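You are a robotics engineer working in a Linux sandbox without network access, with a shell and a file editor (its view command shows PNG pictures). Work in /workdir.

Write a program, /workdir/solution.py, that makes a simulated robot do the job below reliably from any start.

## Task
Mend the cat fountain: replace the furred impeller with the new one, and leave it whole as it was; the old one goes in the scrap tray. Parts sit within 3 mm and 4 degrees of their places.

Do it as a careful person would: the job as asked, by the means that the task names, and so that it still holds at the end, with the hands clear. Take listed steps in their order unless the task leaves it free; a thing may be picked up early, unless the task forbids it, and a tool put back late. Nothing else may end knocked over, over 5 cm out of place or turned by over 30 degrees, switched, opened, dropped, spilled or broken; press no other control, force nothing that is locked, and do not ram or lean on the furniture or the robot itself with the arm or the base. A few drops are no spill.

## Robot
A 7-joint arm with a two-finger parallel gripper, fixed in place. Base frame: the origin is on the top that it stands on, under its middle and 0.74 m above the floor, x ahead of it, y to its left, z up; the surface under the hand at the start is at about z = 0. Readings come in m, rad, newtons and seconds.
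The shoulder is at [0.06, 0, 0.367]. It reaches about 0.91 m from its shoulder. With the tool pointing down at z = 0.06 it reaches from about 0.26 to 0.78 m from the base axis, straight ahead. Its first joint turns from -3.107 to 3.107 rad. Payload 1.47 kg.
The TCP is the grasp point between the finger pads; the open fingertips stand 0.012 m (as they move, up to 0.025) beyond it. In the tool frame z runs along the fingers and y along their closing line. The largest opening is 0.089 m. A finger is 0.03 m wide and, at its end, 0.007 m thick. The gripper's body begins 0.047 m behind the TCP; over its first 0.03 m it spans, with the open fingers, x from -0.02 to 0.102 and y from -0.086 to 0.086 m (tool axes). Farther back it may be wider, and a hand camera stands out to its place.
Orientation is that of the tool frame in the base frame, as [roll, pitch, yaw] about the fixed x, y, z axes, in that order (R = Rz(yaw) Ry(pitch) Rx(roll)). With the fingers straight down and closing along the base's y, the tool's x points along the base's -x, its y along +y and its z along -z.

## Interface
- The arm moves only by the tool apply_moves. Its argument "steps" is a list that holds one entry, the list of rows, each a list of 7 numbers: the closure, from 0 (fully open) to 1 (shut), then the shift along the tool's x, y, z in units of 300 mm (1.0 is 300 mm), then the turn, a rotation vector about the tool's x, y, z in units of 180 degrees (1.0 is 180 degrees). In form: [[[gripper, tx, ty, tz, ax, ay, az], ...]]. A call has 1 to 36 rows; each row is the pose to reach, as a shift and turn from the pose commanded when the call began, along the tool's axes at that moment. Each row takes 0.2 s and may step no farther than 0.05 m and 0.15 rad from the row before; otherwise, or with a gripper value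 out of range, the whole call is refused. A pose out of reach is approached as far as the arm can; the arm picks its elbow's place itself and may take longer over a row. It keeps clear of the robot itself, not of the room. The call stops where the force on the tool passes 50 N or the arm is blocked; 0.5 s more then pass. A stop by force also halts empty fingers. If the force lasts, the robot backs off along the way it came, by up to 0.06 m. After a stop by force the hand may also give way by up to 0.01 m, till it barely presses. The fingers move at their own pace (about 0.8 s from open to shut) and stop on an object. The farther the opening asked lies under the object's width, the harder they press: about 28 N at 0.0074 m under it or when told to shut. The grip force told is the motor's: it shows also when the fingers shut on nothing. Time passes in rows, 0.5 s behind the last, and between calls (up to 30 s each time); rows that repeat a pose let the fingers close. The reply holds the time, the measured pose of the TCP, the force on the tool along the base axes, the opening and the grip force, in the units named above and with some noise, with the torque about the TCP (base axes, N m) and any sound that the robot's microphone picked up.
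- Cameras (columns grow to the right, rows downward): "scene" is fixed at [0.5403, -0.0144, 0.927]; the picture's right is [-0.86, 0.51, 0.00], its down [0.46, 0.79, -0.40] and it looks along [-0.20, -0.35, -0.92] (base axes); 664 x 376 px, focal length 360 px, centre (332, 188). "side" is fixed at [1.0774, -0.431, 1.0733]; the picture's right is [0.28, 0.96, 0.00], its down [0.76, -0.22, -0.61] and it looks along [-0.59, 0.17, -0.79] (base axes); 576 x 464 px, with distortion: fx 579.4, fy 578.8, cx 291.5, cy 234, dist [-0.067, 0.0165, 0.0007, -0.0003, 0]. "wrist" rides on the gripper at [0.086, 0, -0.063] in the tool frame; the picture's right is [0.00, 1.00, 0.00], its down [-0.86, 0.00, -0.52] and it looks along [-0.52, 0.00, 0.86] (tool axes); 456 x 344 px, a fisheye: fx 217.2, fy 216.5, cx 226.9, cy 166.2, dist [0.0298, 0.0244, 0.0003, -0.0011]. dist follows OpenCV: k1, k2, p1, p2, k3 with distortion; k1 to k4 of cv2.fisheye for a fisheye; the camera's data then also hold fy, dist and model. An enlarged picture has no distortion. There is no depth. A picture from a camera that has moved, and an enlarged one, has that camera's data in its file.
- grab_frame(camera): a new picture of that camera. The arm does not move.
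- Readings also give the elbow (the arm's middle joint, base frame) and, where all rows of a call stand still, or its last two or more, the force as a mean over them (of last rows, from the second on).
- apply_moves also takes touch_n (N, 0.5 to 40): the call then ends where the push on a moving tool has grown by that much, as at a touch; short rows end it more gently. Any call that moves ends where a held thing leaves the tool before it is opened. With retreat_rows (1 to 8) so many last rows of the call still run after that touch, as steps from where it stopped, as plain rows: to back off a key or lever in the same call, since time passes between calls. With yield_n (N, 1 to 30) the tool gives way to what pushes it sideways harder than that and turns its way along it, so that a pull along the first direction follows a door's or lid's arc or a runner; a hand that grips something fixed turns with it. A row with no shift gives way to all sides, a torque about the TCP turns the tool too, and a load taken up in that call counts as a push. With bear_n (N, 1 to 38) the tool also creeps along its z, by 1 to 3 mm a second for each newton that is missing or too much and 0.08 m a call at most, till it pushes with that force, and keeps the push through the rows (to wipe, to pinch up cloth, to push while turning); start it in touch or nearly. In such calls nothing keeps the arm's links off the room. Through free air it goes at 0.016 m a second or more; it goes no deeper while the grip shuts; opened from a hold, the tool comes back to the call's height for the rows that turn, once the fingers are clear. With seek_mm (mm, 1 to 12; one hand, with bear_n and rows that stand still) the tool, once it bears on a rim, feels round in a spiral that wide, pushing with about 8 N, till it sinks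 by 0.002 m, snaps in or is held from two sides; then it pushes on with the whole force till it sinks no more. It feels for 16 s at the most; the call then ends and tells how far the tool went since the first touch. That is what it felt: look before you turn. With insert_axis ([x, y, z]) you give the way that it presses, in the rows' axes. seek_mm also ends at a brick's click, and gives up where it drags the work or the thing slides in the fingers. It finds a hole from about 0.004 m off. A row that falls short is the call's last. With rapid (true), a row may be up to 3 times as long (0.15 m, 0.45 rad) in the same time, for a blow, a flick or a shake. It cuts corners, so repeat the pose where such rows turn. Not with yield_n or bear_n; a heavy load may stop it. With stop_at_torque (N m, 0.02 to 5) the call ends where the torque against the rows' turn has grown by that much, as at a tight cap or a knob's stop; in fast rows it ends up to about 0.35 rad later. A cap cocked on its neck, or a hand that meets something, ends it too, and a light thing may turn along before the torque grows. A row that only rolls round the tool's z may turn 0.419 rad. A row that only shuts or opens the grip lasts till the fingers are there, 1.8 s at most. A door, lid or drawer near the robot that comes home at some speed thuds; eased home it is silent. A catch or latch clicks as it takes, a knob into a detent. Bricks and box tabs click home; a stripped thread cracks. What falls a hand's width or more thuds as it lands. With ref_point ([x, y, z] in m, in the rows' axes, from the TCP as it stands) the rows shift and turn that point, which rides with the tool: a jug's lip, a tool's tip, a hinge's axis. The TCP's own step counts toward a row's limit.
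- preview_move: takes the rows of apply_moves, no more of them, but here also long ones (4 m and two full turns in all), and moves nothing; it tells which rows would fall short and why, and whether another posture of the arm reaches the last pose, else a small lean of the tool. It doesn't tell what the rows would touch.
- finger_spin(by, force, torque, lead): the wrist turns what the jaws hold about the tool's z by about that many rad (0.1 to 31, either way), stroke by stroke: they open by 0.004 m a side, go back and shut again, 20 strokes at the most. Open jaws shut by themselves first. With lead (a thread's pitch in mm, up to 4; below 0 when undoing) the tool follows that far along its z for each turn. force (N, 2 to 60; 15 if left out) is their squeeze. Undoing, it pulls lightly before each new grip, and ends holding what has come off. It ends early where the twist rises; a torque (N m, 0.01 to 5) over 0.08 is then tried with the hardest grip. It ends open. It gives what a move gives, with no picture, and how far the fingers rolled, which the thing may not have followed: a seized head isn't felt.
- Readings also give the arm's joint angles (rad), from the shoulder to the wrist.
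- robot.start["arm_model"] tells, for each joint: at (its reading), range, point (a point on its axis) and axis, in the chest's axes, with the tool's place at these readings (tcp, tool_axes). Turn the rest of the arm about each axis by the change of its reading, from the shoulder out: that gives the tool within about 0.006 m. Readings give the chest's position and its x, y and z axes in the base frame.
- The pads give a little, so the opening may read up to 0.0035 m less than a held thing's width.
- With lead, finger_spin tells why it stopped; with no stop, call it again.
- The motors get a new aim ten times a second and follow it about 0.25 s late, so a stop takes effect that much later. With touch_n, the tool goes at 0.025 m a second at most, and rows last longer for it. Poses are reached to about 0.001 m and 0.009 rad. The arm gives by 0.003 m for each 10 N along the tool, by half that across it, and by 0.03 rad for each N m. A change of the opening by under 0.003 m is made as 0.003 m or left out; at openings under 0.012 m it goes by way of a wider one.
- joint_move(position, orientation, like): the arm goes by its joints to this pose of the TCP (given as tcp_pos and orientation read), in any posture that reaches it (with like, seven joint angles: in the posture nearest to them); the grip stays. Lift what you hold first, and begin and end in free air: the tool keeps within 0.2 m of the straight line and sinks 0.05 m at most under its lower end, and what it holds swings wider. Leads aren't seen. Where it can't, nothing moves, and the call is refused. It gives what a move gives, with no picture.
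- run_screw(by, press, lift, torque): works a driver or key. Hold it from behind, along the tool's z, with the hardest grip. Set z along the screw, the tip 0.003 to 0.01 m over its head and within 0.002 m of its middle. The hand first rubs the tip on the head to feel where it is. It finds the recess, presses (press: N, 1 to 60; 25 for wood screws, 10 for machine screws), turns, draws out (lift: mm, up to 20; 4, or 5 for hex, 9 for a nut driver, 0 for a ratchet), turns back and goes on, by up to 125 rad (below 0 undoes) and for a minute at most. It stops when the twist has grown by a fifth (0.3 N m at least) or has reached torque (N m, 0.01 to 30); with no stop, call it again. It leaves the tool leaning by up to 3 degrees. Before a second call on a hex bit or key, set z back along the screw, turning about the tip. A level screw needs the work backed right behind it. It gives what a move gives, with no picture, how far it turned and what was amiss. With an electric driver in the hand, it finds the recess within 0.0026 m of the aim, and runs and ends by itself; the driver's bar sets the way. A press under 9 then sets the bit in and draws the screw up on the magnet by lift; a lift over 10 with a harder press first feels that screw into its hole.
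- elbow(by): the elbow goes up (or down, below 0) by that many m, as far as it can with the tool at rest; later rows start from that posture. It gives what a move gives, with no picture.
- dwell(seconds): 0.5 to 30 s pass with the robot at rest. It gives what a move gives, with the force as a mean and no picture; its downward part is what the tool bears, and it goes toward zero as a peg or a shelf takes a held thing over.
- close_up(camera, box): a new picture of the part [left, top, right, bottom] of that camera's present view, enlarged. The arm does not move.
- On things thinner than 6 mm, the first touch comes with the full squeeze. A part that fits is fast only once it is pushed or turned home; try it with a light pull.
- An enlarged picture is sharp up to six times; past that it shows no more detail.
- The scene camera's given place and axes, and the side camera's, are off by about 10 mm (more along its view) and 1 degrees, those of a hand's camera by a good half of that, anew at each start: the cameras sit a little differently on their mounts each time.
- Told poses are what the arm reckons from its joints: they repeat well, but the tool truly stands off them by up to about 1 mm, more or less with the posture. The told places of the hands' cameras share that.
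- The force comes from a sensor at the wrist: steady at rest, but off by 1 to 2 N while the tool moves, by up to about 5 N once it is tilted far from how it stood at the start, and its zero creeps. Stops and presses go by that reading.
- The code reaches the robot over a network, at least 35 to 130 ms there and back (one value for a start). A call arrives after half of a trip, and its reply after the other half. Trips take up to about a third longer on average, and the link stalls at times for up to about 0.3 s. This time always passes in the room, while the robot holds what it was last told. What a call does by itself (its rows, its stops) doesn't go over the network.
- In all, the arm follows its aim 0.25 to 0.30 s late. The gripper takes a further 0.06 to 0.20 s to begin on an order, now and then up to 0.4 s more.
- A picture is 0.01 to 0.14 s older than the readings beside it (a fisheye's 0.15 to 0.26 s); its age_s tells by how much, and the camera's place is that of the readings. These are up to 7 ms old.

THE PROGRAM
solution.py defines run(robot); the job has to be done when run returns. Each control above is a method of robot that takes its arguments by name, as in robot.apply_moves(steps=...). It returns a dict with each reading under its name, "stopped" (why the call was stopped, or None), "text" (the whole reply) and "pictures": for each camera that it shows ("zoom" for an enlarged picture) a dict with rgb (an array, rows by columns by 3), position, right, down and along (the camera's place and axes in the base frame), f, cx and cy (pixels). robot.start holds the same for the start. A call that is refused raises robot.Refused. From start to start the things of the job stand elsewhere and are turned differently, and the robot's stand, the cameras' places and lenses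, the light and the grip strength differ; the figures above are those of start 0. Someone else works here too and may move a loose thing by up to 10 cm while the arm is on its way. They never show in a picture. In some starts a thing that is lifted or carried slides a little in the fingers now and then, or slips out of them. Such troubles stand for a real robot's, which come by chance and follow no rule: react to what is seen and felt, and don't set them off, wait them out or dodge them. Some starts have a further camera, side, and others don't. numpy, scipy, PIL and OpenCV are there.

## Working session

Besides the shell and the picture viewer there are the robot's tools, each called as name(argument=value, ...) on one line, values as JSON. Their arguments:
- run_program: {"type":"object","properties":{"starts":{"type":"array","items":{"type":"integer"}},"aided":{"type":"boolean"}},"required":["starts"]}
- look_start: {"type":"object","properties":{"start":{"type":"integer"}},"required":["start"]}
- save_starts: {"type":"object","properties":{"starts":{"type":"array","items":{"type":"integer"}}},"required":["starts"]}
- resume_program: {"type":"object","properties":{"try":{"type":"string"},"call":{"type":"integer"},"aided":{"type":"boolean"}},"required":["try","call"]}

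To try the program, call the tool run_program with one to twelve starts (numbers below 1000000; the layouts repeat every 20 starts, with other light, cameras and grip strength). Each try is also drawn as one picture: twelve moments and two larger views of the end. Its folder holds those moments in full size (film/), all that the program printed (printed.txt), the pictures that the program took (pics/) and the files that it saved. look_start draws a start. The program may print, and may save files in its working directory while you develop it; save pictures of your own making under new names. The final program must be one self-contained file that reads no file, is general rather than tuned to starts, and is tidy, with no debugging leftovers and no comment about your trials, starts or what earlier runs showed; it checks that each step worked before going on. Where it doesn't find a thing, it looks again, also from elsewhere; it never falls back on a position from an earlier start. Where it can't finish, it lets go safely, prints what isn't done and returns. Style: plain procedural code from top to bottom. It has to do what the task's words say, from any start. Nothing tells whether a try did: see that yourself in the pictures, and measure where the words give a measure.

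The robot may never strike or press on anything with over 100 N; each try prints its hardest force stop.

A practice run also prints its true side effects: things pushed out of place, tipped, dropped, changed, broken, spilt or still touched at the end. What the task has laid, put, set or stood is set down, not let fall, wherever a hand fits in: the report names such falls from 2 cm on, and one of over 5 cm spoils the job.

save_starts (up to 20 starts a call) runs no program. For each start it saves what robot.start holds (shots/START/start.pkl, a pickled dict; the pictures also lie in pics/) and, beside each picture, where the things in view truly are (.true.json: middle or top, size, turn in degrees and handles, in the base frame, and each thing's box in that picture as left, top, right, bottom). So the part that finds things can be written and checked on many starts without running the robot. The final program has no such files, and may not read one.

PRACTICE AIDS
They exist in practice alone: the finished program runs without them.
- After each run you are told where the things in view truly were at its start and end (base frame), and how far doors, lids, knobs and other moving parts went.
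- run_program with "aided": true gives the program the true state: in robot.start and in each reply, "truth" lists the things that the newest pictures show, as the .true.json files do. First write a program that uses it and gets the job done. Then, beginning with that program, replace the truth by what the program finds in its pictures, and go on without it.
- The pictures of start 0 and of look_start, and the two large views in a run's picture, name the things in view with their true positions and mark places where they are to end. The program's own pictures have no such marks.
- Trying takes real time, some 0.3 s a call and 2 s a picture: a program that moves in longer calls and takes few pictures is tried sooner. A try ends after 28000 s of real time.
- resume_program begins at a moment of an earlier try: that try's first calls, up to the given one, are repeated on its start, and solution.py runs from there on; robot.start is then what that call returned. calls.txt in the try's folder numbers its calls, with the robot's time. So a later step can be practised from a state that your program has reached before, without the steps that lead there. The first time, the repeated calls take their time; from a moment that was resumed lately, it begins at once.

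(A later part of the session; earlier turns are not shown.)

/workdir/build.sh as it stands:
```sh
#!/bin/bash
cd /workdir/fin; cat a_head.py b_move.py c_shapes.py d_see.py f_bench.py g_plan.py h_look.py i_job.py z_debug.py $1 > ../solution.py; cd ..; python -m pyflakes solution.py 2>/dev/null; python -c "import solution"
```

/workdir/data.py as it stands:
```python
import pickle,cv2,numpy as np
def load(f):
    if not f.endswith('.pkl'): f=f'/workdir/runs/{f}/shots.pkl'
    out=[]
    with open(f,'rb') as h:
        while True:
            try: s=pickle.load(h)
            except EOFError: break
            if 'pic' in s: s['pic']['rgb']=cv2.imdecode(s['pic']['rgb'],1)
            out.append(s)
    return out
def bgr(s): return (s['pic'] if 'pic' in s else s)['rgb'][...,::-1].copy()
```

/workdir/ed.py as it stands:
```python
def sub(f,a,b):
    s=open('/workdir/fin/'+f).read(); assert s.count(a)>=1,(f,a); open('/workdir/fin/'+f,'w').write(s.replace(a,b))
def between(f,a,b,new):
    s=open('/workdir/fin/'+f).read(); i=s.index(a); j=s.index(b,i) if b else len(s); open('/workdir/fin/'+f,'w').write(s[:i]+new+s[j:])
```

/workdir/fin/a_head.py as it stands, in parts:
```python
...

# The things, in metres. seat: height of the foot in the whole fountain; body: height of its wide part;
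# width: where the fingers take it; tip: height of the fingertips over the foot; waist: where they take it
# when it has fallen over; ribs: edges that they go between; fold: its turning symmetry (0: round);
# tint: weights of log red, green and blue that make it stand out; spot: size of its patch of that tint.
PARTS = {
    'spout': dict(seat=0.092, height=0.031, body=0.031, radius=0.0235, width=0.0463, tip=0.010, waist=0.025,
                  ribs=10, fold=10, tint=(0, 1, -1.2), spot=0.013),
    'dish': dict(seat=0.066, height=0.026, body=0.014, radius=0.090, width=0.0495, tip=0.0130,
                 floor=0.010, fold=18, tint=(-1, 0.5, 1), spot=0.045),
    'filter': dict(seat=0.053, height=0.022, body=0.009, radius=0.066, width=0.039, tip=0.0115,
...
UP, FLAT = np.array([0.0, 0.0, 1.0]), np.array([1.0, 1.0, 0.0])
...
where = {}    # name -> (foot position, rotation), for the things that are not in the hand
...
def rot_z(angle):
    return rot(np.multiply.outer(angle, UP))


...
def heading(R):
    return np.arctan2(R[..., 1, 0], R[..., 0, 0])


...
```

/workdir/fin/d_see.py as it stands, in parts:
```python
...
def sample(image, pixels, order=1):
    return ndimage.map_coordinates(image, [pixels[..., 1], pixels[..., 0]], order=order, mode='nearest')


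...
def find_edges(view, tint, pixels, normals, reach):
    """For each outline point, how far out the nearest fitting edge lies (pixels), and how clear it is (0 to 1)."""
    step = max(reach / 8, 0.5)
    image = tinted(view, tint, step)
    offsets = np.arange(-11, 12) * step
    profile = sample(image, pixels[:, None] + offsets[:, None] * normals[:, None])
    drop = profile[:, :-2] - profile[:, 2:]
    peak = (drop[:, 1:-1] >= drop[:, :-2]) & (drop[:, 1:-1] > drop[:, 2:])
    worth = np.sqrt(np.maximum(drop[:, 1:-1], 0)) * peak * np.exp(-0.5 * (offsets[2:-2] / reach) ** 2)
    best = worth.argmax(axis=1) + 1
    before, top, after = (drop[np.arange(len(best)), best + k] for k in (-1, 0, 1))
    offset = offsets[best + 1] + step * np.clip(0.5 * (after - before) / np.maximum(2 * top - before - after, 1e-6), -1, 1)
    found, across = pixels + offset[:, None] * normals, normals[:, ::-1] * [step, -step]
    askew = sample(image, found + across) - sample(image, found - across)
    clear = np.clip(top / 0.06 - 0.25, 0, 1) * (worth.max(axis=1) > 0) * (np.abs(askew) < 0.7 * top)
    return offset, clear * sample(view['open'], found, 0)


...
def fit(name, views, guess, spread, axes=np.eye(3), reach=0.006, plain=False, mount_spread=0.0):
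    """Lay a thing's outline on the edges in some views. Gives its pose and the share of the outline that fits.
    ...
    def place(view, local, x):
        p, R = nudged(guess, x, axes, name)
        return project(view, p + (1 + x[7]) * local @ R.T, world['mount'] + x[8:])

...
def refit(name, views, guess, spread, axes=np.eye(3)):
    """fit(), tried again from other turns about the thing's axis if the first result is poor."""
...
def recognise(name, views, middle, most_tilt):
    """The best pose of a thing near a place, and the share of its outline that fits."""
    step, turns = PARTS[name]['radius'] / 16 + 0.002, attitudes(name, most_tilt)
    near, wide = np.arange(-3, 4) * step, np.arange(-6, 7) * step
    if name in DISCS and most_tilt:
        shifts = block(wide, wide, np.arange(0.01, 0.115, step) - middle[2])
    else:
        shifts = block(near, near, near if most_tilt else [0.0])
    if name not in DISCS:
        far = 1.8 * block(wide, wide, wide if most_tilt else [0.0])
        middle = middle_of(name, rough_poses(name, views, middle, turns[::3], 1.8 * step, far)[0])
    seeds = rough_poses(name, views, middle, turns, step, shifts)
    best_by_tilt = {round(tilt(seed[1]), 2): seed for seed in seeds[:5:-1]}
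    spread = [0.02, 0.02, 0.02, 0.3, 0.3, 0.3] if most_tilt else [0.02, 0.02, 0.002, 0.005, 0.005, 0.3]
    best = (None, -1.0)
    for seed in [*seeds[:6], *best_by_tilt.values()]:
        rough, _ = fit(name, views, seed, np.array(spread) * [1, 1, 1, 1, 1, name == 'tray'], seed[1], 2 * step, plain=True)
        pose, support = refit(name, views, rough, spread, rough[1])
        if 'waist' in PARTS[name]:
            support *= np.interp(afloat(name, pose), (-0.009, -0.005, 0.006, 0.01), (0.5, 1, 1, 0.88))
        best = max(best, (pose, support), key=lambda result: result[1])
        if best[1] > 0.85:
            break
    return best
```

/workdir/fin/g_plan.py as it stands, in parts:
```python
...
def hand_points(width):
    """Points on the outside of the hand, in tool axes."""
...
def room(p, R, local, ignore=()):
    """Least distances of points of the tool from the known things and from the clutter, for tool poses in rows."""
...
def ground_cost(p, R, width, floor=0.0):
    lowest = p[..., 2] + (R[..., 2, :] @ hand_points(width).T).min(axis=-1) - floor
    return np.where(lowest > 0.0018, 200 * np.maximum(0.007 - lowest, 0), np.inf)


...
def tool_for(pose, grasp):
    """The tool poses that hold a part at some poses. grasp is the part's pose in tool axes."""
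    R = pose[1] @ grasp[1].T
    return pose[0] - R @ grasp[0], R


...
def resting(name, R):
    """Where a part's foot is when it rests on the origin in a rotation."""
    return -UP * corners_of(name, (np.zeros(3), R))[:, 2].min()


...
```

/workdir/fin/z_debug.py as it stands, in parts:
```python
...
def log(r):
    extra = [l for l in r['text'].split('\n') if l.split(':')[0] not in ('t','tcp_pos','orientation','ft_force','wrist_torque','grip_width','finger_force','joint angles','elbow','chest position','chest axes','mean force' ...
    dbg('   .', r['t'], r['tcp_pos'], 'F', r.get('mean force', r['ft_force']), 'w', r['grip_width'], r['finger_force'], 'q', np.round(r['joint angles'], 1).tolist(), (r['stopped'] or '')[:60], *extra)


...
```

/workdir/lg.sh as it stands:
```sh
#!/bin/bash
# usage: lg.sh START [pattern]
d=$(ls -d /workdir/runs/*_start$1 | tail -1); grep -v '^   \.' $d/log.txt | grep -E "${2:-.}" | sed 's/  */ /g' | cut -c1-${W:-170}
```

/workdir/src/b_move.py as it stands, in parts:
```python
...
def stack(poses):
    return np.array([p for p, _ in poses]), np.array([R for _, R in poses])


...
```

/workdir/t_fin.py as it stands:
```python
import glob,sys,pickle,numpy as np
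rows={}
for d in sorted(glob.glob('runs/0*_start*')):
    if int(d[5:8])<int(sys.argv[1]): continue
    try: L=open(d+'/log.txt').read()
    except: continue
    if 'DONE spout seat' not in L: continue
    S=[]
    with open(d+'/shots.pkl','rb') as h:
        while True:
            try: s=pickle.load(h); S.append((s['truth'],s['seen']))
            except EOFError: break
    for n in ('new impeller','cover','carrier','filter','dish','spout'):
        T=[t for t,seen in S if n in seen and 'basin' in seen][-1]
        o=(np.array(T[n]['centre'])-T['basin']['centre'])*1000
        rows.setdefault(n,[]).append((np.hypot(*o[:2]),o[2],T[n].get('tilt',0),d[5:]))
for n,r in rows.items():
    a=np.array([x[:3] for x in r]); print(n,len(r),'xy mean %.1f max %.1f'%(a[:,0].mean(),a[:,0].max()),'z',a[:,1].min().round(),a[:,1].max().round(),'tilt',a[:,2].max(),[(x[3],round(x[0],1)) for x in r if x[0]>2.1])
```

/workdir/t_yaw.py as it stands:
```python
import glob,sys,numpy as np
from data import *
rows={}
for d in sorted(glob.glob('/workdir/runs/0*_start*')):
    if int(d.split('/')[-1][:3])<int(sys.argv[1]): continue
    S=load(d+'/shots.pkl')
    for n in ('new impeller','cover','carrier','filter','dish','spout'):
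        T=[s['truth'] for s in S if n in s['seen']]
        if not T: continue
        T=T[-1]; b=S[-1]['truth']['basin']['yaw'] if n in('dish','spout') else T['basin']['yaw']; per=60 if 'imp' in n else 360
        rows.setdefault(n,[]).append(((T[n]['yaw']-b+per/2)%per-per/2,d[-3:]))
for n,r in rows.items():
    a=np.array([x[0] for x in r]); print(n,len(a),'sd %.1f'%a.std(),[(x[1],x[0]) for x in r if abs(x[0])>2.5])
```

run_program(starts=[151,156,169,170,174,175,178,184,186,187,196,199], aided=true)

```text
start 151: the program ran to its end; ended at 496 s after 332 calls; force stops 0; side effects: none; picture: runs/030_start151/film.png
truly, at the start (base frame, m): fountain basin middle [0.408, -0.346, 0.036], turned 120.0 degrees; new impeller middle [0.651, -0.251, 0.014], turned -162.0 degrees; drinking dish middle [0.408, -0.346, 0.079], turned 120.0 degrees; flower spout middle [0.408, -0.346, 0.108], turned 120.0 degrees; scrap tray inside top [0.191, -0.148, 0.004], turned -45.0 degrees; jade cutting middle [0.375, -0.078, 0.094], turned -27.0 degrees; scrap tray middle [0.191, -0.148, 0.011], turned 135.0 degrees
truly, at the end (base frame, m): fountain basin middle [0.405, -0.346, 0.036], turned 120.0 degrees; new impeller middle [0.406, -0.345, 0.028], turned -118.0 degrees; drinking dish middle [0.405, -0.346, 0.079], turned 119.0 degrees; flower spout middle [0.406, -0.346, 0.108], turned 117.0 degrees; furred impeller middle [0.206, -0.164, 0.018], turned 135.0 degrees; scrap tray inside top [0.191, -0.148, 0.004], turned -45.0 degrees; cat fountain leaflet middle [0.168, -0.481, 0.133], turned 131.0 degrees; jade cutting middle [0.375, -0.078, 0.094], turned -27.0 degrees
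t 496 {'PUSH': 3, 'SEEK': 2, 'search': 2}

start 156: the program ran to its end; ended at 455 s after 317 calls; force stops 0; side effects: none; picture: runs/030_start156/film.png
truly, at the start (base frame, m): fountain basin middle [0.417, -0.438, 0.036], turned 136.0 degrees; new impeller middle [0.436, -0.596, 0.014], turned 157.0 degrees; drinking dish middle [0.417, -0.438, 0.079], turned 136.0 degrees; flower spout middle [0.417, -0.438, 0.108], turned 136.0 degrees; scrap tray inside top [0.085, -0.325, 0.004], turned -45.0 degrees; jade cutting middle [0.269, -0.255, 0.094], turned -27.0 degrees; scrap tray middle [0.085, -0.325, 0.011], turned 135.0 degrees; cat fountain leaflet middle [0.228, -0.72, 0.133], turned 115.0 degrees
truly, at the end (base frame, m): fountain basin middle [0.416, -0.439, 0.036], turned 137.0 degrees; new impeller middle [0.416, -0.439, 0.028], turned -166.0 degrees; drinking dish middle [0.416, -0.44, 0.079], turned 137.0 degrees; flower spout middle [0.416, -0.439, 0.108], turned 136.0 degrees; furred impeller middle [0.085, -0.324, 0.018], turned 44.0 degrees; scrap tray inside top [0.085, -0.325, 0.004], turned -45.0 degrees; jade cutting middle [0.269, -0.255, 0.094], turned -27.0 degrees
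t 455 {'PUSH': 2, 'SEEK': 1, 'search': 2}

start 169: the program ran to its end; ended at 484 s after 320 calls; force stops 0; side effects: none; picture: runs/030_start169/film.png
truly, at the start (base frame, m): fountain basin middle [0.363, -0.611, 0.036], turned 154.0 degrees; new impeller middle [0.377, -0.339, 0.014], turned -35.0 degrees; drinking dish middle [0.363, -0.611, 0.079], turned 154.0 degrees; flower spout middle [0.363, -0.611, 0.108], turned 154.0 degrees; scrap tray inside top [0.085, -0.325, 0.004], turned -45.0 degrees; scrap tray middle [0.085, -0.325, 0.011], turned 135.0 degrees; jade cutting middle [0.269, -0.255, 0.094], turned -27.0 degrees; cedar ring middle [-0.085, -0.438, 0.008], turned -136.0 degrees; cat fountain leaflet middle [0.113, -0.711, 0.133], turned 140.0 degrees
truly, at the end (base frame, m): fountain basin middle [0.363, -0.612, 0.036], turned 154.0 degrees; new impeller middle [0.363, -0.612, 0.028], turned -144.0 degrees; drinking dish middle [0.363, -0.612, 0.079], turned 154.0 degrees; flower spout middle [0.363, -0.613, 0.108], turned 154.0 degrees; furred impeller middle [0.085, -0.324, 0.018], turned 106.0 degrees; scrap tray inside top [0.085, -0.325, 0.004], turned -45.0 degrees; jade cutting middle [0.269, -0.255, 0.094], turned -27.0 degrees; cat fountain leaflet middle [0.113, -0.711, 0.133], turned 140.0 degrees
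t 484 {'PUSH': 1, 'search': 2}

start 170: the program ran to its end; ended at 615 s after 333 calls; force stops 0; side effects: none; picture: runs/030_start170/film.png
truly, at the start (base frame, m): fountain basin middle [0.588, -0.251, 0.036], turned 114.0 degrees; new impeller middle [0.691, -0.357, 0.014], turned -129.0 degrees; drinking dish middle [0.588, -0.251, 0.079], turned 114.0 degrees; flower spout middle [0.588, -0.251, 0.108], turned 114.0 degrees; scrap tray inside top [0.297, -0.113, 0.004], turned -45.0 degrees; cedar ring middle [0.127, -0.226, 0.008], turned -136.0 degrees; cat fountain leaflet middle [0.439, -0.454, 0.133], turned 132.0 degrees; scrap tray middle [0.297, -0.113, 0.011], turned 135.0 degrees
truly, at the end (base frame, m): fountain basin middle [0.588, -0.251, 0.036], turned 114.0 degrees; drinking dish middle [0.589, -0.252, 0.079], turned 114.0 degrees; flower spout middle [0.589, -0.251, 0.108], turned 114.0 degrees; furred impeller middle [0.296, -0.115, 0.018], turned 165.0 degrees; scrap tray inside top [0.297, -0.113, 0.004], turned -45.0 degrees; cat fountain leaflet middle [0.439, -0.454, 0.133], turned 132.0 degrees; jade cutting middle [0.481, -0.043, 0.094], turned -27.0 degrees
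t 615 {'AGAIN': 1, 'PUSH': 2, 'SEEK': 2, 'search': 3}

start 174: the program ran to its end; ended at 616 s after 355 calls; force stops 0; side effects: none; picture: runs/030_start174/film.png
truly, at the start (base frame, m): fountain basin middle [0.343, 0.352, 0.036], turned 111.0 degrees; new impeller middle [0.156, 0.472, 0.014], turned -159.0 degrees; drinking dish middle [0.343, 0.352, 0.079], turned 111.0 degrees; flower spout middle [0.343, 0.352, 0.108], turned 111.0 degrees; scrap tray inside top [0.18, 0.66, 0.004], turned -90.0 degrees; cat fountain leaflet middle [-0.003, 0.442, 0.133], turned 93.0 degrees; jade cutting middle [0.36, 0.58, 0.094], turned -73.0 degrees; scrap tray middle [0.18, 0.66, 0.011], turned 90.0 degrees
truly, at the end (base frame, m): fountain basin middle [0.343, 0.349, 0.036], turned 110.0 degrees; new impeller middle [0.343, 0.35, 0.028], turned -129.0 degrees; drinking dish middle [0.344, 0.35, 0.079], turned 111.0 degrees; flower spout middle [0.342, 0.348, 0.108], turned 111.0 degrees; furred impeller middle [0.178, 0.66, 0.018], turned 59.0 degrees; scrap tray inside top [0.18, 0.66, 0.004], turned -90.0 degrees; jade cutting middle [0.36, 0.58, 0.094], turned -73.0 degrees
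t 616 {'AGAIN': 2, 'PUSH': 2, 'SEEK': 1, 'left the tool': 1, 'search': 4}

start 175: the program ran to its end; ended at 533 s after 376 calls; force stops 0; side effects: none; picture: runs/030_start175/film.png
truly, at the start (base frame, m): fountain basin middle [0.527, -0.262, 0.036], turned 122.0 degrees; new impeller middle [0.362, -0.289, 0.014], turned 109.0 degrees; drinking dish middle [0.527, -0.262, 0.079], turned 122.0 degrees; flower spout middle [0.527, -0.262, 0.108], turned 122.0 degrees; scrap tray inside top [0.191, -0.148, 0.004], turned -45.0 degrees; cat fountain leaflet middle [0.323, -0.509, 0.133], turned 121.0 degrees; jade cutting middle [0.375, -0.078, 0.094], turned -27.0 degrees; scrap tray middle [0.191, -0.148, 0.011], turned 135.0 degrees
truly, at the end (base frame, m): fountain basin middle [0.528, -0.263, 0.036], turned 122.0 degrees; new impeller middle [0.528, -0.264, 0.028], turned -3.0 degrees; drinking dish middle [0.527, -0.264, 0.079], turned 122.0 degrees; flower spout middle [0.528, -0.264, 0.108], turned 122.0 degrees; furred impeller middle [0.191, -0.148, 0.018], turned 134.0 degrees; scrap tray inside top [0.191, -0.148, 0.004], turned -45.0 degrees; jade cutting middle [0.375, -0.078, 0.094], turned -27.0 degrees
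t 533 {'AGAIN': 2, 'PUSH': 1, 'left the tool': 2, 'search': 4}

start 178: the program ran to its end; ended at 493 s after 315 calls; force stops 0; side effects: none; picture: runs/030_start178/film.png
truly, at the start (base frame, m): fountain basin middle [0.424, -0.294, 0.036], turned 136.0 degrees; new impeller middle [0.243, -0.257, 0.014], turned -158.0 degrees; drinking dish middle [0.424, -0.294, 0.079], turned 136.0 degrees; flower spout middle [0.424, -0.294, 0.108], turned 136.0 degrees; scrap tray inside top [0.085, -0.184, 0.004], turned -45.0 degrees; jade cutting middle [0.269, -0.113, 0.094], turned -27.0 degrees
truly, at the end (base frame, m): fountain basin middle [0.423, -0.295, 0.036], turned 136.0 degrees; new impeller middle [0.423, -0.295, 0.028], turned -164.0 degrees; drinking dish middle [0.423, -0.296, 0.079], turned 136.0 degrees; flower spout middle [0.423, -0.295, 0.108], turned 135.0 degrees; furred impeller middle [0.093, -0.191, 0.018], turned 60.0 degrees; scrap tray inside top [0.085, -0.184, 0.004], turned -45.0 degrees; cat fountain leaflet middle [0.236, -0.495, 0.133], turned 126.0 degrees; jade cutting middle [0.269, -0.113, 0.094], turned -27.0 degrees
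t 493 {'PUSH': 2, 'search': 2}

start 184: the program ran to its end; ended at 583 s after 326 calls; force stops 0; side effects: none; picture: runs/030_start184/film.png
truly, at the start (base frame, m): fountain basin middle [0.428, 0.099, 0.036], turned 13.0 degrees; new impeller middle [0.307, -0.094, 0.014], turned -26.0 degrees; drinking dish middle [0.428, 0.099, 0.079], turned 13.0 degrees; flower spout middle [0.428, 0.099, 0.108], turned 13.0 degrees; scrap tray inside top [0.76, 0.12, 0.004], turned 180.0 degrees; cat fountain leaflet middle [0.448, 0.36, 0.133], turned -9.0 degrees; jade cutting middle [0.68, -0.06, 0.094], turned -163.0 degrees; scrap tray middle [0.76, 0.12, 0.011], turned 0.0 degrees
truly, at the end (base frame, m): fountain basin middle [0.427, 0.095, 0.036], turned 13.0 degrees; new impeller middle [0.427, 0.095, 0.028], turned 13.0 degrees; drinking dish middle [0.427, 0.095, 0.079], turned 13.0 degrees; flower spout middle [0.427, 0.096, 0.108], turned 13.0 degrees; furred impeller middle [0.76, 0.118, 0.018], turned 104.0 degrees; scrap tray inside top [0.76, 0.12, 0.004], turned 180.0 degrees; cat fountain leaflet middle [0.448, 0.36, 0.133], turned -9.0 degrees
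t 583 {'PUSH': 1, 'SEEK': 1, 'search': 2}

start 186: the program ran to its end; ended at 483 s after 326 calls; force stops 0; side effects: none; picture: runs/030_start186/film.png
truly, at the start (base frame, m): fountain basin middle [0.443, -0.317, 0.036], turned 147.0 degrees; new impeller middle [0.613, -0.142, 0.014], turned 110.0 degrees; drinking dish middle [0.443, -0.317, 0.079], turned 147.0 degrees; flower spout middle [0.443, -0.317, 0.108], turned 147.0 degrees; scrap tray inside top [0.191, -0.078, 0.004], turned -45.0 degrees; jade cutting middle [0.375, -0.007, 0.094], turned -27.0 degrees; scrap tray middle [0.191, -0.078, 0.011], turned 135.0 degrees
truly, at the end (base frame, m): fountain basin middle [0.443, -0.317, 0.036], turned 147.0 degrees; new impeller middle [0.443, -0.318, 0.028], turned 147.0 degrees; drinking dish middle [0.444, -0.318, 0.079], turned 147.0 degrees; flower spout middle [0.443, -0.317, 0.108], turned 146.0 degrees; furred impeller middle [0.198, -0.085, 0.018], turned 134.0 degrees; scrap tray inside top [0.191, -0.078, 0.004], turned -45.0 degrees; cat fountain leaflet middle [0.267, -0.481, 0.133], turned 133.0 degrees
t 483 {'PUSH': 2, 'search': 2}

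start 187: the program ran to its end; ended at 530 s after 369 calls; force stops 0; side effects: none; picture: runs/030_start187/film.png
truly, at the start (base frame, m): fountain basin middle [0.363, 0.381, 0.036], turned -146.0 degrees; new impeller middle [0.414, 0.701, 0.014], turned -163.0 degrees; drinking dish middle [0.363, 0.381, 0.079], turned -146.0 degrees; flower spout middle [0.363, 0.381, 0.108], turned -146.0 degrees; scrap tray inside top [0.184, 0.156, 0.004], turned 45.0 degrees; jade cutting middle [0.114, 0.339, 0.094], turned 62.0 degrees; scrap tray middle [0.184, 0.156, 0.011], turned -135.0 degrees
truly, at the end (base frame, m): fountain basin middle [0.367, 0.372, 0.036], turned -146.0 degrees; new impeller middle [0.367, 0.372, 0.028], turned -87.0 degrees; drinking dish middle [0.367, 0.373, 0.079], turned -147.0 degrees; flower spout middle [0.368, 0.372, 0.108], turned -145.0 degrees; furred impeller middle [0.2, 0.172, 0.018], turned -136.0 degrees; scrap tray inside top [0.184, 0.156, 0.004], turned 45.0 degrees; jade cutting middle [0.114, 0.339, 0.094], turned 62.0 degrees; cat fountain leaflet middle [0.541, 0.111, 0.133], turned -133.0 degrees
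t 530 {'PUSH': 3, 'SEEK': 1, 'search': 2, 'JOINT MOVE': 1}

start 196: the program ran to its end; ended at 492 s after 331 calls; force stops 0; side effects: none; picture: runs/030_start196/film.png
truly, at the start (base frame, m): fountain basin middle [0.417, -0.438, 0.036], turned 136.0 degrees; new impeller middle [0.436, -0.596, 0.014], turned 157.0 degrees; drinking dish middle [0.417, -0.438, 0.079], turned 136.0 degrees; flower spout middle [0.417, -0.438, 0.108], turned 136.0 degrees; scrap tray inside top [0.085, -0.325, 0.004], turned -45.0 degrees; jade cutting middle [0.269, -0.255, 0.094], turned -27.0 degrees; scrap tray middle [0.085, -0.325, 0.011], turned 135.0 degrees
truly, at the end (base frame, m): fountain basin middle [0.415, -0.436, 0.036], turned 137.0 degrees; drinking dish middle [0.415, -0.437, 0.079], turned 137.0 degrees; flower spout middle [0.414, -0.436, 0.108], turned 135.0 degrees; furred impeller middle [0.085, -0.323, 0.018], turned 44.0 degrees; scrap tray inside top [0.085, -0.325, 0.004], turned -45.0 degrees; jade cutting middle [0.269, -0.255, 0.094], turned -27.0 degrees
t 492 {'PUSH': 5, 'SEEK': 1, 'search': 2}

start 199: the program ran to its end; ended at 599 s after 361 calls; force stops 0; side effects: none; picture: runs/030_start199/film.png
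truly, at the start (base frame, m): fountain basin middle [0.448, 0.097, 0.036], turned -1.0 degrees; new impeller middle [0.227, -0.084, 0.014], turned -108.0 degrees; drinking dish middle [0.448, 0.097, 0.079], turned -1.0 degrees; flower spout middle [0.448, 0.097, 0.108], turned -1.0 degrees; scrap tray inside top [0.76, 0.12, 0.004], turned 180.0 degrees; jade cutting middle [0.68, -0.06, 0.094], turned -163.0 degrees
truly, at the end (base frame, m): fountain basin middle [0.444, 0.098, 0.036], turned -2.0 degrees; new impeller middle [0.444, 0.098, 0.028], turned -64.0 degrees; drinking dish middle [0.443, 0.099, 0.079], turned -2.0 degrees; flower spout middle [0.443, 0.098, 0.108], turned -1.0 degrees; furred impeller middle [0.76, 0.119, 0.018], turned 91.0 degrees; scrap tray inside top [0.76, 0.12, 0.004], turned 180.0 degrees; cat fountain leaflet middle [0.48, 0.398, 0.133], turned 7.0 degrees
t 599 {'AGAIN': 2, 'PUSH': 1, 'SEEK': 1, 'left the tool': 2, 'search': 4}
```

```bash
cd /workdir; python t_fin.py 030; python t_yaw.py 030; grep -h "travel level" runs/030*/log.txt | awk '{print $5, $7}' | awk '{l=int($1*20)/20; s=($2>0.0005)?"short":"ok"; c[l" "s]++} END {for (k in c) print k, c[k]}' | sort -n; for s in 170 174 175 199; do ./lg.sh $s 'AGAIN|search'; done
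```

```text
new impeller 12 xy mean 0.5 max 1.4 z -8.0 -8.0 tilt 0.0 []
cover 12 xy mean 0.0 max 0.0 z 28.0 28.0 tilt 0.0 []
carrier 12 xy mean 1.0 max 1.4 z 29.0 29.0 tilt 0.0 []
filter 12 xy mean 1.0 max 2.2 z 28.0 28.0 tilt 0.0 [('030_start175', np.float64(2.2))]
dish 12 xy mean 0.9 max 1.4 z 43.0 43.0 tilt 0.0 []
spout 12 xy mean 0.8 max 1.4 z 72.0 72.0 tilt 0.0 []
new impeller 12 sd 1.9 [('156', -3.0), ('175', -5.0)]
cover 12 sd 1.4 [('170', 5.0)]
carrier 12 sd 0.6 []
filter 12 sd 0.6 []
dish 12 sd 0.5 []
spout 12 sd 1.2 [('151', -3.0)]
0.05 ok 5
0.1 ok 149
0.1 short 1
0.15 ok 156
0.2 ok 25
0.25 ok 40
0.3 ok 20
0.35 ok 6
[56.9 #12] search tray [ 0.299 -0.116 0.011] best 0.91 ERR [1.9 -0.3 2.3] yaw 0 tilt 0/0
[67.8 #14] search new impeller [ 0.694 -0.356 0.014] best 0.88 ERR [-0.2 0.9 0.9] yaw 1 tilt 1/0
[364.6 #45] AGAIN cover seat cover
[383.1 #49] search cover [ 0.459 -0.165 0.044] best 0.93 ERR [1.6 -1.0 1.4] yaw 0 tilt 0/0
[54.8 #12] search tray [0.178 0.656 0.011] best 0.86 ERR [1.4 -0.9 2.7] yaw -0 tilt 0/0
[65.9 #14] search new impeller [0.158 0.471 0.014] best 0.89 ERR [1.2 -0.5 0.4] yaw 0 tilt 0/0
[201.6 #29] AGAIN carrier bench carrier
[219.1 #33] search carrier [0.344 0.35 0.03 ] best 0.95 ERR [0.9 -0.8 1.4] yaw -0 tilt 0/0
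[392.9 #51] AGAIN cover seat cover
[405.6 #55] search cover [0.268 0.56 0.044] best 0.72 ERR [1.7 -0.4 1.6] yaw 0 tilt 0/0
[54.8 #12] search tray [ 0.187 -0.149 0.011] best 0.86 ERR [-0.2 -0.4 0.2] yaw -0 tilt 0/0
[64.5 #14] search new impeller [ 0.362 -0.289 0.014] best 0.76 ERR [0.1 -2.4 0.9] yaw 0 tilt 1/0
[429.0 #62] AGAIN dish seat dish
[441.3 #66] search dish [ 0.566 -0.464 0.03 ] best 0.99 ERR [-0.2 -1.9 -0.8] yaw -0 tilt 0/0
[457.3 #68] AGAIN dish seat dish
[470.5 #72] search dish [ 0.567 -0.466 0.03 ] best 0.99 ERR [0.0 -2.7 -0.7] yaw -0 tilt 0/0
[69.5 #12] search tray [0.763 0.118 0.011] best 0.90 ERR [-1.8 1.3 3.9] yaw -0 tilt 0/0
[86.5 #14] search new impeller [ 0.228 -0.082 0.014] best 0.90 ERR [0.8 -0.3 1.2] yaw 0 tilt 1/0
[185.1 #25] AGAIN filter bench filter
[197.6 #29] search filter [0.447 0.099 0.03 ] best 0.92 ERR [-0.5 1.7 0.1] yaw 0 tilt 0/0
[453.8 #60] AGAIN filter seat filter
[466.3 #64] search filter [0.609 0.198 0.03 ] best 0.96 ERR [-0.3 1.4 -0.9] yaw 0 tilt 0/0
```

View /workdir/runs/030_start175/film.png

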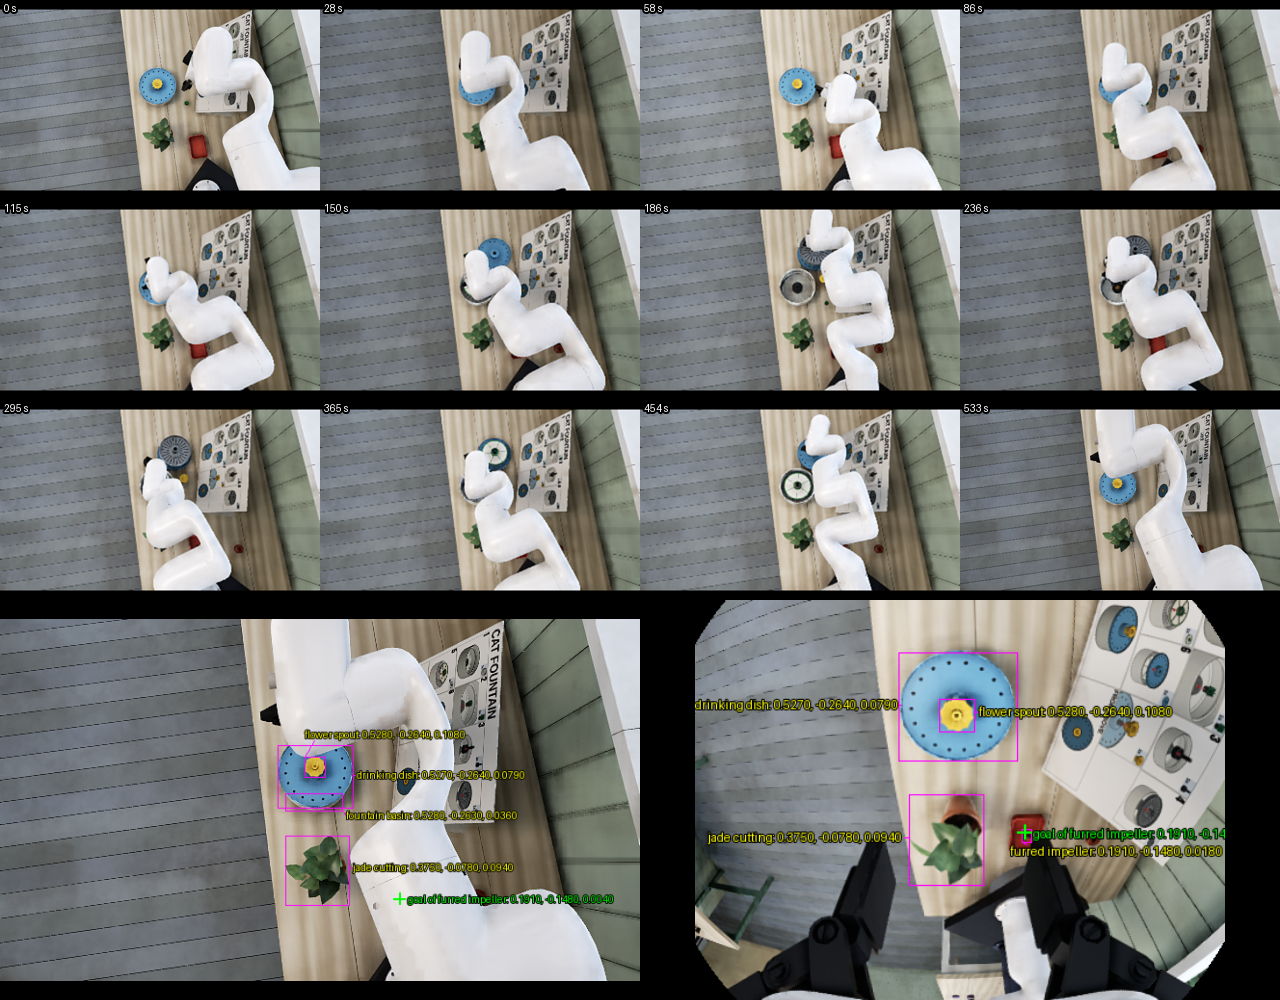

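```bash
cd /workdir; cat > final.py <<'E'
import re
parts=[]
for n in 'a_head b_move c_shapes d_see f_bench g_plan h_look i_job'.split():
    L=[l for l in open('/workdir/fin/%s.py'%n).read().split('\n') if '#DEBUG' not in l]
    parts.append('\n'.join(L).strip('\n'))
open('/workdir/solution.py','w').write('\n\n\n'.join(parts)+'\n')
E
python final.py; wc solution.py; awk 'length>120 {print FILENAME":"FNR": "length": "$0}' solution.py; python -m pyflakes solution.py; python -m pycodestyle --max-line-length=120 solution.py 2>&1 | head; grep -n "note(\|log(\|store(\|dbg\|truth\|open(" solution.py
```

```text
 1557  9617 74514 solution.py
solution.py:500: 123:     offset = offsets[best + 1] + step * np.clip(0.5 * (after - before) / np.maximum(2 * top - before - after, 1e-6), -1, 1)
solution.py:537: 124:             slopes = np.stack([np.sum((place(view, local, change + 1e-5 * np.eye(14)[k]) - pixels) * normals, axis=1) / 1e-5
solution.py:578: 121:     vote = ((votes.mean(axis=0) - votes.std(axis=0)) * np.minimum(votes.count(axis=0) / min(len(views), 3), 1)).filled(0)
solution.py:634: 124:         rough, _ = fit(name, views, seed, np.array(spread) * [1, 1, 1, 1, 1, name == 'tray'], seed[1], 2 * step, plain=True)
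solution.py:900: 121:     things, clutter = np.minimum(*(room(p[fine] + rise * UP, R[fine], hand_points(width), ignore) for rise in (0, 0.06)))
solution.py:1021: 127:             least = taking.min() + extra + ground_cost(*tool_for((resting(name, tipped) * (angle != 0), tipped), grasp), width)
solution.py:1158: 121:             where.update({name: (dish[0] * FLAT + PARTS[name]['seat'] * UP, rot_z(heading(dish[1]))) for name in seated})
solution.py:1173: 123:         points = np.array([near + share * inward + rise * UP for share in (0, 0.25, 0.5) for rise in np.arange(12) * 0.02])
solution.py:1367: 123:         best = max(best, refit(name, [view], seed, [0.001, 0.001, 0.003, 0.02, 0.1, 0.1], R), key=lambda result: result[1])
python3.13: No module named pycodestyle
399:    view = dict(picture, log=np.log(picture['rgb'].astype(np.float32) + 20), tints={}, tool=tool)
python3.13: No module named pyflakes
```

```bash
cd /workdir; python - <<'E'
from ed import *
sub('d_see.py',"""    offset = offsets[best + 1] + step * np.clip(0.5 * (after - before) / np.maximum(2 * top - before - after, 1e-6), -1, 1)
""","""    between = 0.5 * (after - before) / np.maximum(2 * top - before - after, 1e-6)
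    offset = offsets[best + 1] + step * np.clip(between, -1, 1)
""")
sub('d_see.py',"""            slopes = np.stack([np.sum((place(view, local, change + 1e-5 * np.eye(14)[k]) - pixels) * normals, axis=1) / 1e-5
                               + (k == 6) for k in free], axis=1)
""","""            moved = np.array([place(view, local, change + 1e-5 * np.eye(14)[k]) for k in free])
            slopes = np.sum((moved - pixels) * normals, axis=2).T / 1e-5 + (free == 6)
""")
sub('d_see.py',"""    vote = ((votes.mean(axis=0) - votes.std(axis=0)) * np.minimum(votes.count(axis=0) / min(len(views), 3), 1)).filled(0)
""","""    often = np.minimum(votes.count(axis=0) / min(len(views), 3), 1)
    vote = ((votes.mean(axis=0) - votes.std(axis=0)) * often).filled(0)
""")
sub('d_see.py',"""    best = (None, -1.0)
    for seed in [*seeds[:6], *best_by_tilt.values()]:
        rough, _ = fit(name, views, seed, np.array(spread) * [1, 1, 1, 1, 1, name == 'tray'], seed[1], 2 * step, plain=True)
""","""    best, unturned = (None, -1.0), np.array(spread) * [1, 1, 1, 1, 1, name == 'tray']
    for seed in [*seeds[:6], *best_by_tilt.values()]:
        rough, _ = fit(name, views, seed, unturned, seed[1], 2 * step, plain=True)
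""")
sub('g_plan.py',"room(p[fine] + rise * UP, R[fine], hand_points(width), ignore) for rise in (0, 0.06))","room(p[fine] + z * UP, R[fine], hand_points(width), ignore) for z in (0, 0.06))")
sub('g_plan.py',"""            least = taking.min() + extra + ground_cost(*tool_for((resting(name, tipped) * (angle != 0), tipped), grasp), width)
""","""            setting = ground_cost(*tool_for((resting(name, tipped) * (angle != 0), tipped), grasp), width)
            least = taking.min() + extra + setting
""")
sub('h_look.py',"""            where.update({name: (dish[0] * FLAT + PARTS[name]['seat'] * UP, rot_z(heading(dish[1]))) for name in seated})
""","""            for name in seated:
                where[name] = dish[0] * FLAT + PARTS[name]['seat'] * UP, rot_z(heading(dish[1]))
""")
sub('h_look.py',"near + share * inward + rise * UP for share in (0, 0.25, 0.5) for rise in np.arange(12) * 0.02","near + share * inward + z * UP for share in (0, 0.25, 0.5) for z in np.arange(12) * 0.02")
sub('i_job.py',"""        best = max(best, refit(name, [view], seed, [0.001, 0.001, 0.003, 0.02, 0.1, 0.1], R), key=lambda result: result[1])
""","""        found = refit(name, [view], seed, [0.001, 0.001, 0.003, 0.02, 0.1, 0.1], R)
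        best = max(best, found, key=lambda result: result[1])
""")
between('a_head.py',"# The things, in metres.","PARTS = {","""# The things, in metres.
#   seat: height of the foot in the whole fountain      body: height of the wide part
#   floor: height of the level that others rest on      fold: turning symmetry (0: round)
#   width: thickness where the fingers take it          tip: height of the fingertips over the foot
#   waist: where they take it when it has fallen over   ribs: edges that they go between
#   tint: weights of log red, green and blue that make its edges stand out (basin_tint: in the basin)
#   spot: size of its patch of that tint (or of spot_tint) when it is looked for from afar
""")
E
python final.py; awk 'length>120 {print FILENAME":"FNR": "length": "$0}' solution.py
cat > t_lint.py <<'E'
import ast,builtins
src=open('solution.py').read(); T=ast.parse(src)
loads={n.id for n in ast.walk(T) if isinstance(n,ast.Name) and isinstance(n.ctx,ast.Load)}
top=set()
for n in T.body:
    if isinstance(n,(ast.FunctionDef,ast.ClassDef)): top.add(n.name)
    elif isinstance(n,ast.Assign): top|={m.id for t in n.targets for m in ast.walk(t) if isinstance(m,ast.Name)}
    elif isinstance(n,(ast.Import,ast.ImportFrom)): top|={(a.asname or a.name) for a in n.names}
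print('unused top',top-loads)
for f in T.body:
    if isinstance(f,ast.FunctionDef):
        st={n.id for n in ast.walk(f) if isinstance(n,ast.Name) and isinstance(n.ctx,ast.Store)}|{a.arg for a in ast.walk(f) if isinstance(a,ast.arg)}|{n.name for n in ast.walk(f) if isinstance(n,(ast.FunctionDef,ast.ExceptHandler)) and n is not f and n.name}
        ld={n.id for n in ast.walk(f) if isinstance(n,ast.Name) and isinstance(n.ctx,ast.Load)}
        if st-ld-{'_'}: print(f.name,'unused',st-ld-{'_'})
        if st&top: print(f.name,'shadows',st&top)
        und=ld-st-top-set(dir(builtins))
        if und: print(f.name,'UNDEFINED',und)
E
python t_lint.py
```

```text
unused top {'run'}
find_edges shadows {'askew'}
```

```bash
cd /workdir; python - <<'E'
from ed import *
sub('d_see.py',"askew = sample(image","slant = sample(image")
sub('d_see.py',"np.abs(askew) < 0.7","np.abs(slant) < 0.7")
E
python final.py; python t_lint.py
cat > t_seek.py <<'E'
import sys,glob,re,pickle,numpy as np,collections
def shots(d):
    L=[]
    with open(d+'/shots.pkl','rb') as f:
        while True:
            try: L.append(pickle.load(f))
            except EOFError: break
    return L
C=collections.defaultdict(list)
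for d in sorted(sum([glob.glob('runs/%s_*'%r) for r in sys.argv[1:]],[])):
    S=shots(d); L=[l for l in open(d+'/log.txt') if not l.startswith('   .')]
    ev=[]
    for l in L:
        m=re.match(r'\[(\S+) #(\d+)\] (PUSH|SEEK|SET) (.*)',l)
        if not m: continue
        if m[3]!='SET': ev.append(m[3][0]+m[4].split()[-1][2:]); continue
        name=' '.join(m[4].split()[:-2]); goal=m[4].split()[-2]; i=int(m[2])
        if goal=='seat' and i+1<len(S):
            a,b=(np.array(S[k]['truth']['basin']['centre']) for k in (i,i+1))
            dr=np.linalg.norm((a-b)[:2])*1000
            C[name].append((any(e[0]=='S' for e in ev),any(e[0]=='P' for e in ev),dr,d[5:],ev))
        ev=[]
for n,v in C.items():
    for kind,f in (('plain',lambda x:not x[0] and not x[1]),('push',lambda x:x[1] and not x[0]),('seek',lambda x:x[0])):
        w=[x for x in v if f(x)]
        if w: print(n,kind,len(w),'drag mean %.1f max %.1f'%(np.mean([x[2] for x in w]),max(x[2] for x in w)), [(x[3],round(x[2]),x[4]) for x in w if x[2]>3][:8] if kind!='plain' else '')
E
python t_seek.py 026 027 028 029 030
```

```text
unused top {'run'}
new impeller plain 34 drag mean 0.2 max 1.4 
new impeller push 11 drag mean 0.3 max 1.4 []
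new impeller seek 14 drag mean 1.7 max 10.3 [('026_start126', 10, ['P0130', 'S0123']), ('026_start135', 4, ['P0107', 'S0102']), ('028_start139', 3, ['P0118', 'S0116']), ('029_start157', 6, ['P0129', 'S0128'])]
cover plain 47 drag mean 0.5 max 2.8 
cover push 12 drag mean 0.8 max 2.2 []
cover seek 2 drag mean 2.6 max 3.0 []
carrier plain 50 drag mean 0.0 max 0.0 
carrier push 9 drag mean 0.1 max 1.0 []
filter plain 59 drag mean 0.0 max 0.0 
filter seek 1 drag mean 0.0 max 0.0 []
dish plain 52 drag mean 0.0 max 0.0 
dish push 4 drag mean 0.3 max 1.0 []
dish seek 3 drag mean 1.4 max 4.1 [('030_start199', 4, ['P0166', 'S0155'])]
spout plain 18 drag mean 0.0 max 0.0 
spout push 22 drag mean 0.0 max 1.0 []
spout seek 21 drag mean 1.9 max 9.8 [('027_start160', 9, ['P0137', 'S0121']), ('028_start150', 3, ['P0130', 'S0125']), ('029_start154', 9, ['P0137', 'S0131']), ('030_start187', 10, ['P0149', 'S0140']), ('030_start196', 4, ['P0143', 'S0131'])]
```

```bash
cd /workdir; for d in 030_start187 029_start154 027_start160 026_start126 029_start157; do echo == $d; awk '/SEEK/{c=NR} {L[NR]=$0} END{for(i=1;i<=NR;i++) if (L[i] ~ /SEEK/) {for(j=i-6;j<=i+5;j++) print L[j]; print "--"}}' runs/$d/log.txt | sed 's/q \[[^]]*\]//; s/  */ /g' | cut -c1-260 | tail -13; done
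```

```text
== 030_start187
[480.3 #67] confirm dish sup 1.00 moved [-0. 0.1 -0. ] ERR [-0.6 1.3 -0.0] yaw -0 tilt 0/0
[480.3 #67] riser sup 0.92 [0.3 0.4 0. ] ERR [-0.3 1.7 -0.5] yaw 0 tilt 0/0
 . 481.8 [0.3636, 0.3821, 0.1533] F [0.31, -0.14, -0.06] w 0.0463 27.4 
 . 483.3 [0.3633, 0.3818, 0.1399] F [-0.3, -0.8, 0.4] w 0.0463 28.1 stopped in row 1: the force on the tool changed by as much a
[483.3 #67] PUSH from 0.0149
 . 484.8 [0.3634, 0.3814, 0.139] F [0.0, -0.9, -0.1] w 0.0463 28.4 stopped in row 5: the force on the tool changed by as much a
[484.8 #67] SEEK from 0.0140
 . 498.4 [0.3677, 0.3719, 0.1261] F [-0.17, -1.08, 4.67] w 0.0463 27.8 the tool went since the first touch: [0.0042, -0.01, 0.0006]
 . 499.5 [0.3677, 0.3715, 0.1282] F [1.11, 3.44, -0.79] w 0.0463 28.3 
 . 500.7 [0.3677, 0.3715, 0.1283] F [0.33, 2.26, 0.02] w 0.0463 28.0 
[500.7 #67] SET spout seat 0.0033
 . 501.9 [0.3686, 0.3705, 0.1282] F [0.12, 0.28, 0.04] w 0.0619 0.1 
--
== 029_start154
[532.9 #63] riser sup 1.00 [0. 0. 0.] ERR [0.2 -0.8 -0.5] yaw 0 tilt 0/0
 . 534.4 [0.3439, 0.3509, 0.1542] F [-0.31, 0.27, -0.12] w 0.0467 28.1 
 . 535.7 [0.3438, 0.3522, 0.1544] F [-0.48, 0.29, -0.2] w 0.0467 28.0 
 . 537.3 [0.3433, 0.3512, 0.1401] F [0.1, 0.3, 0.0] w 0.0467 27.7 stopped in row 1: the force on the tool changed by as much a
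[537.3 #63] PUSH from 0.0137
 . 538.9 [0.3436, 0.3518, 0.1395] F [-0.7, -0.2, 0.0] w 0.0467 28.2 stopped in row 5: the force on the tool changed by as much a
[538.9 #63] SEEK from 0.0131
 . 551.0 [0.3381, 0.3442, 0.1258] F [0.02, -0.18, 4.92] w 0.0467 27.8 the tool went since the first touch: [-0.0052, -0.0075, -0.0003]
 . 552.2 [0.3348, 0.3441, 0.1256] F [3.72, 0.16, 5.08] w 0.0467 27.7 
 . 553.5 [0.3347, 0.3441, 0.1256] F [4.22, 1.13, 2.75] w 0.0467 27.6 
 . 554.8 [0.3348, 0.344, 0.1256] F [3.41, 1.83, 1.18] w 0.0467 27.7 
 . 556.1 [0.3348, 0.344, 0.1257] F [3.98, 1.21, -0.29] w 0.0467 27.6 
--
== 027_start160
[461.0 #62] confirm dish sup 0.97 moved [ 0.9 -0.1 -0. ] ERR [-0.1 0.7 -0.0] yaw 0 tilt 0/0
[461.0 #62] riser sup 0.93 [0.6 0. 0. ] ERR [0.5 0.7 -0.5] yaw 0 tilt 0/0
 . 462.4 [0.4966, -0.3186, 0.1543] F [0.67, -0.3, -0.74] w 0.046 28.1 
 . 464.1 [0.4968, -0.318, 0.14] F [0.5, 0.0, -0.6] w 0.046 27.8 stopped in row 1: the force on the tool changed by as much a
[464.1 #62] PUSH from 0.0137
 . 465.8 [0.4968, -0.3178, 0.1384] F [0.6, -0.1, -0.6] w 0.046 28.2 stopped in row 6: the force on the tool changed by as much a
[465.8 #62] SEEK from 0.0121
 . 478.7 [0.5008, -0.3083, 0.1248] F [0.31, -0.31, 4.47] w 0.046 27.8 the tool went since the first touch: [0.0043, 0.0091, -0.0006]
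 . 479.9 [0.5004, -0.3081, 0.1249] F [1.47, -1.25, 2.31] w 0.046 28.0 
 . 481.2 [0.5, -0.3081, 0.125] F [3.37, -2.77, -0.13] w 0.046 27.9 
 . 482.4 [0.5001, -0.3082, 0.125] F [1.33, -2.25, 1.34] w 0.046 28.7 
 . 483.7 [0.5001, -0.3081, 0.1249] F [1.59, -2.74, 1.34] w 0.046 28.5 
--
== 026_start126
[299.6 #43] in hand new impeller sup 0.86 slid [-0.1 -0.5 -0.5] [0.1 0.1 1.1] ERR [0.4 0.4 -0.0] yaw -0 tilt 0/0
[299.6 #43] confirm pump sup 0.69 moved [ 0.3 -0.2 0. ] ERR [0.6 -0.2 0.0] yaw 0 tilt 1/0
 . 301.0 [0.4432, -0.3168, 0.124] F [-0.14, 0.58, 0.13] w 0.0215 25.6 
 . 304.2 [0.4441, -0.3171, 0.0671] F [-0.4, 0.8, 1.2] w 0.0215 26.0 stopped in row 3: the force on the tool changed by as much a
[304.2 #43] PUSH from 0.0130
 . 305.7 [0.4439, -0.3168, 0.0664] F [-0.2, 0.6, 0.3] w 0.0215 26.2 stopped in row 4: the force on the tool changed by as much a
[305.7 #43] SEEK from 0.0123
 . 317.4 [0.4491, -0.3067, 0.0543] F [-1.13, 0.44, 5.88] w 0.0215 25.9 the tool went since the first touch: [0.0051, 0.0101, 0.0]
 . 318.6 [0.4491, -0.3068, 0.0543] F [-4.1, 1.48, 4.92] w 0.0215 25.8 
 . 319.8 [0.4492, -0.3068, 0.0543] F [-3.25, 0.82, 2.66] w 0.0215 26.1 
 . 320.9 [0.4491, -0.3067, 0.0546] F [-2.27, 0.28, -0.34] w 0.0215 26.3 
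[320.9 #43] SET new impeller seat 0.0005
--
== 029_start157
 . 301.3 [0.2106, -0.5949, 0.1264] F [-0.01, -0.86, 0.6] w 0.0216 28.0 
 . 302.4 [0.2114, -0.5942, 0.1265] F [0.06, -0.83, 0.64] w 0.0216 28.1 
 . 303.6 [0.2105, -0.5948, 0.1264] F [-0.06, -0.7, 0.66] w 0.0216 27.6 
 . 306.9 [0.2111, -0.5944, 0.0696] F [-0.1, 0.0, 1.4] w 0.0216 27.7 stopped in row 3: the force on the tool changed by as much a
[306.9 #43] PUSH from 0.0129
 . 308.6 [0.2111, -0.5944, 0.0695] F [0.0, -0.3, 1.1] w 0.0216 28.0 stopped in row 6: the force on the tool changed by as much a
[308.6 #43] SEEK from 0.0128
 . 326.7 [0.2125, -0.5893, 0.0575] F [-0.84, -0.44, 6.22] w 0.0216 27.7 the tool went since the first touch: [0.0014, 0.0052, -0.0001]
 . 327.9 [0.2131, -0.5883, 0.0574] F [-1.96, -4.7, 3.47] w 0.0216 27.3 
 . 329.1 [0.2134, -0.5875, 0.0575] F [-1.52, -4.73, 2.15] w 0.0216 27.9 
 . 330.2 [0.2134, -0.5876, 0.0575] F [-1.24, -3.45, 1.52] w 0.0216 27.9 
 . 331.4 [0.2134, -0.5876, 0.0575] F [-1.26, -3.4, 1.52] w 0.0216 28.0 
--
```

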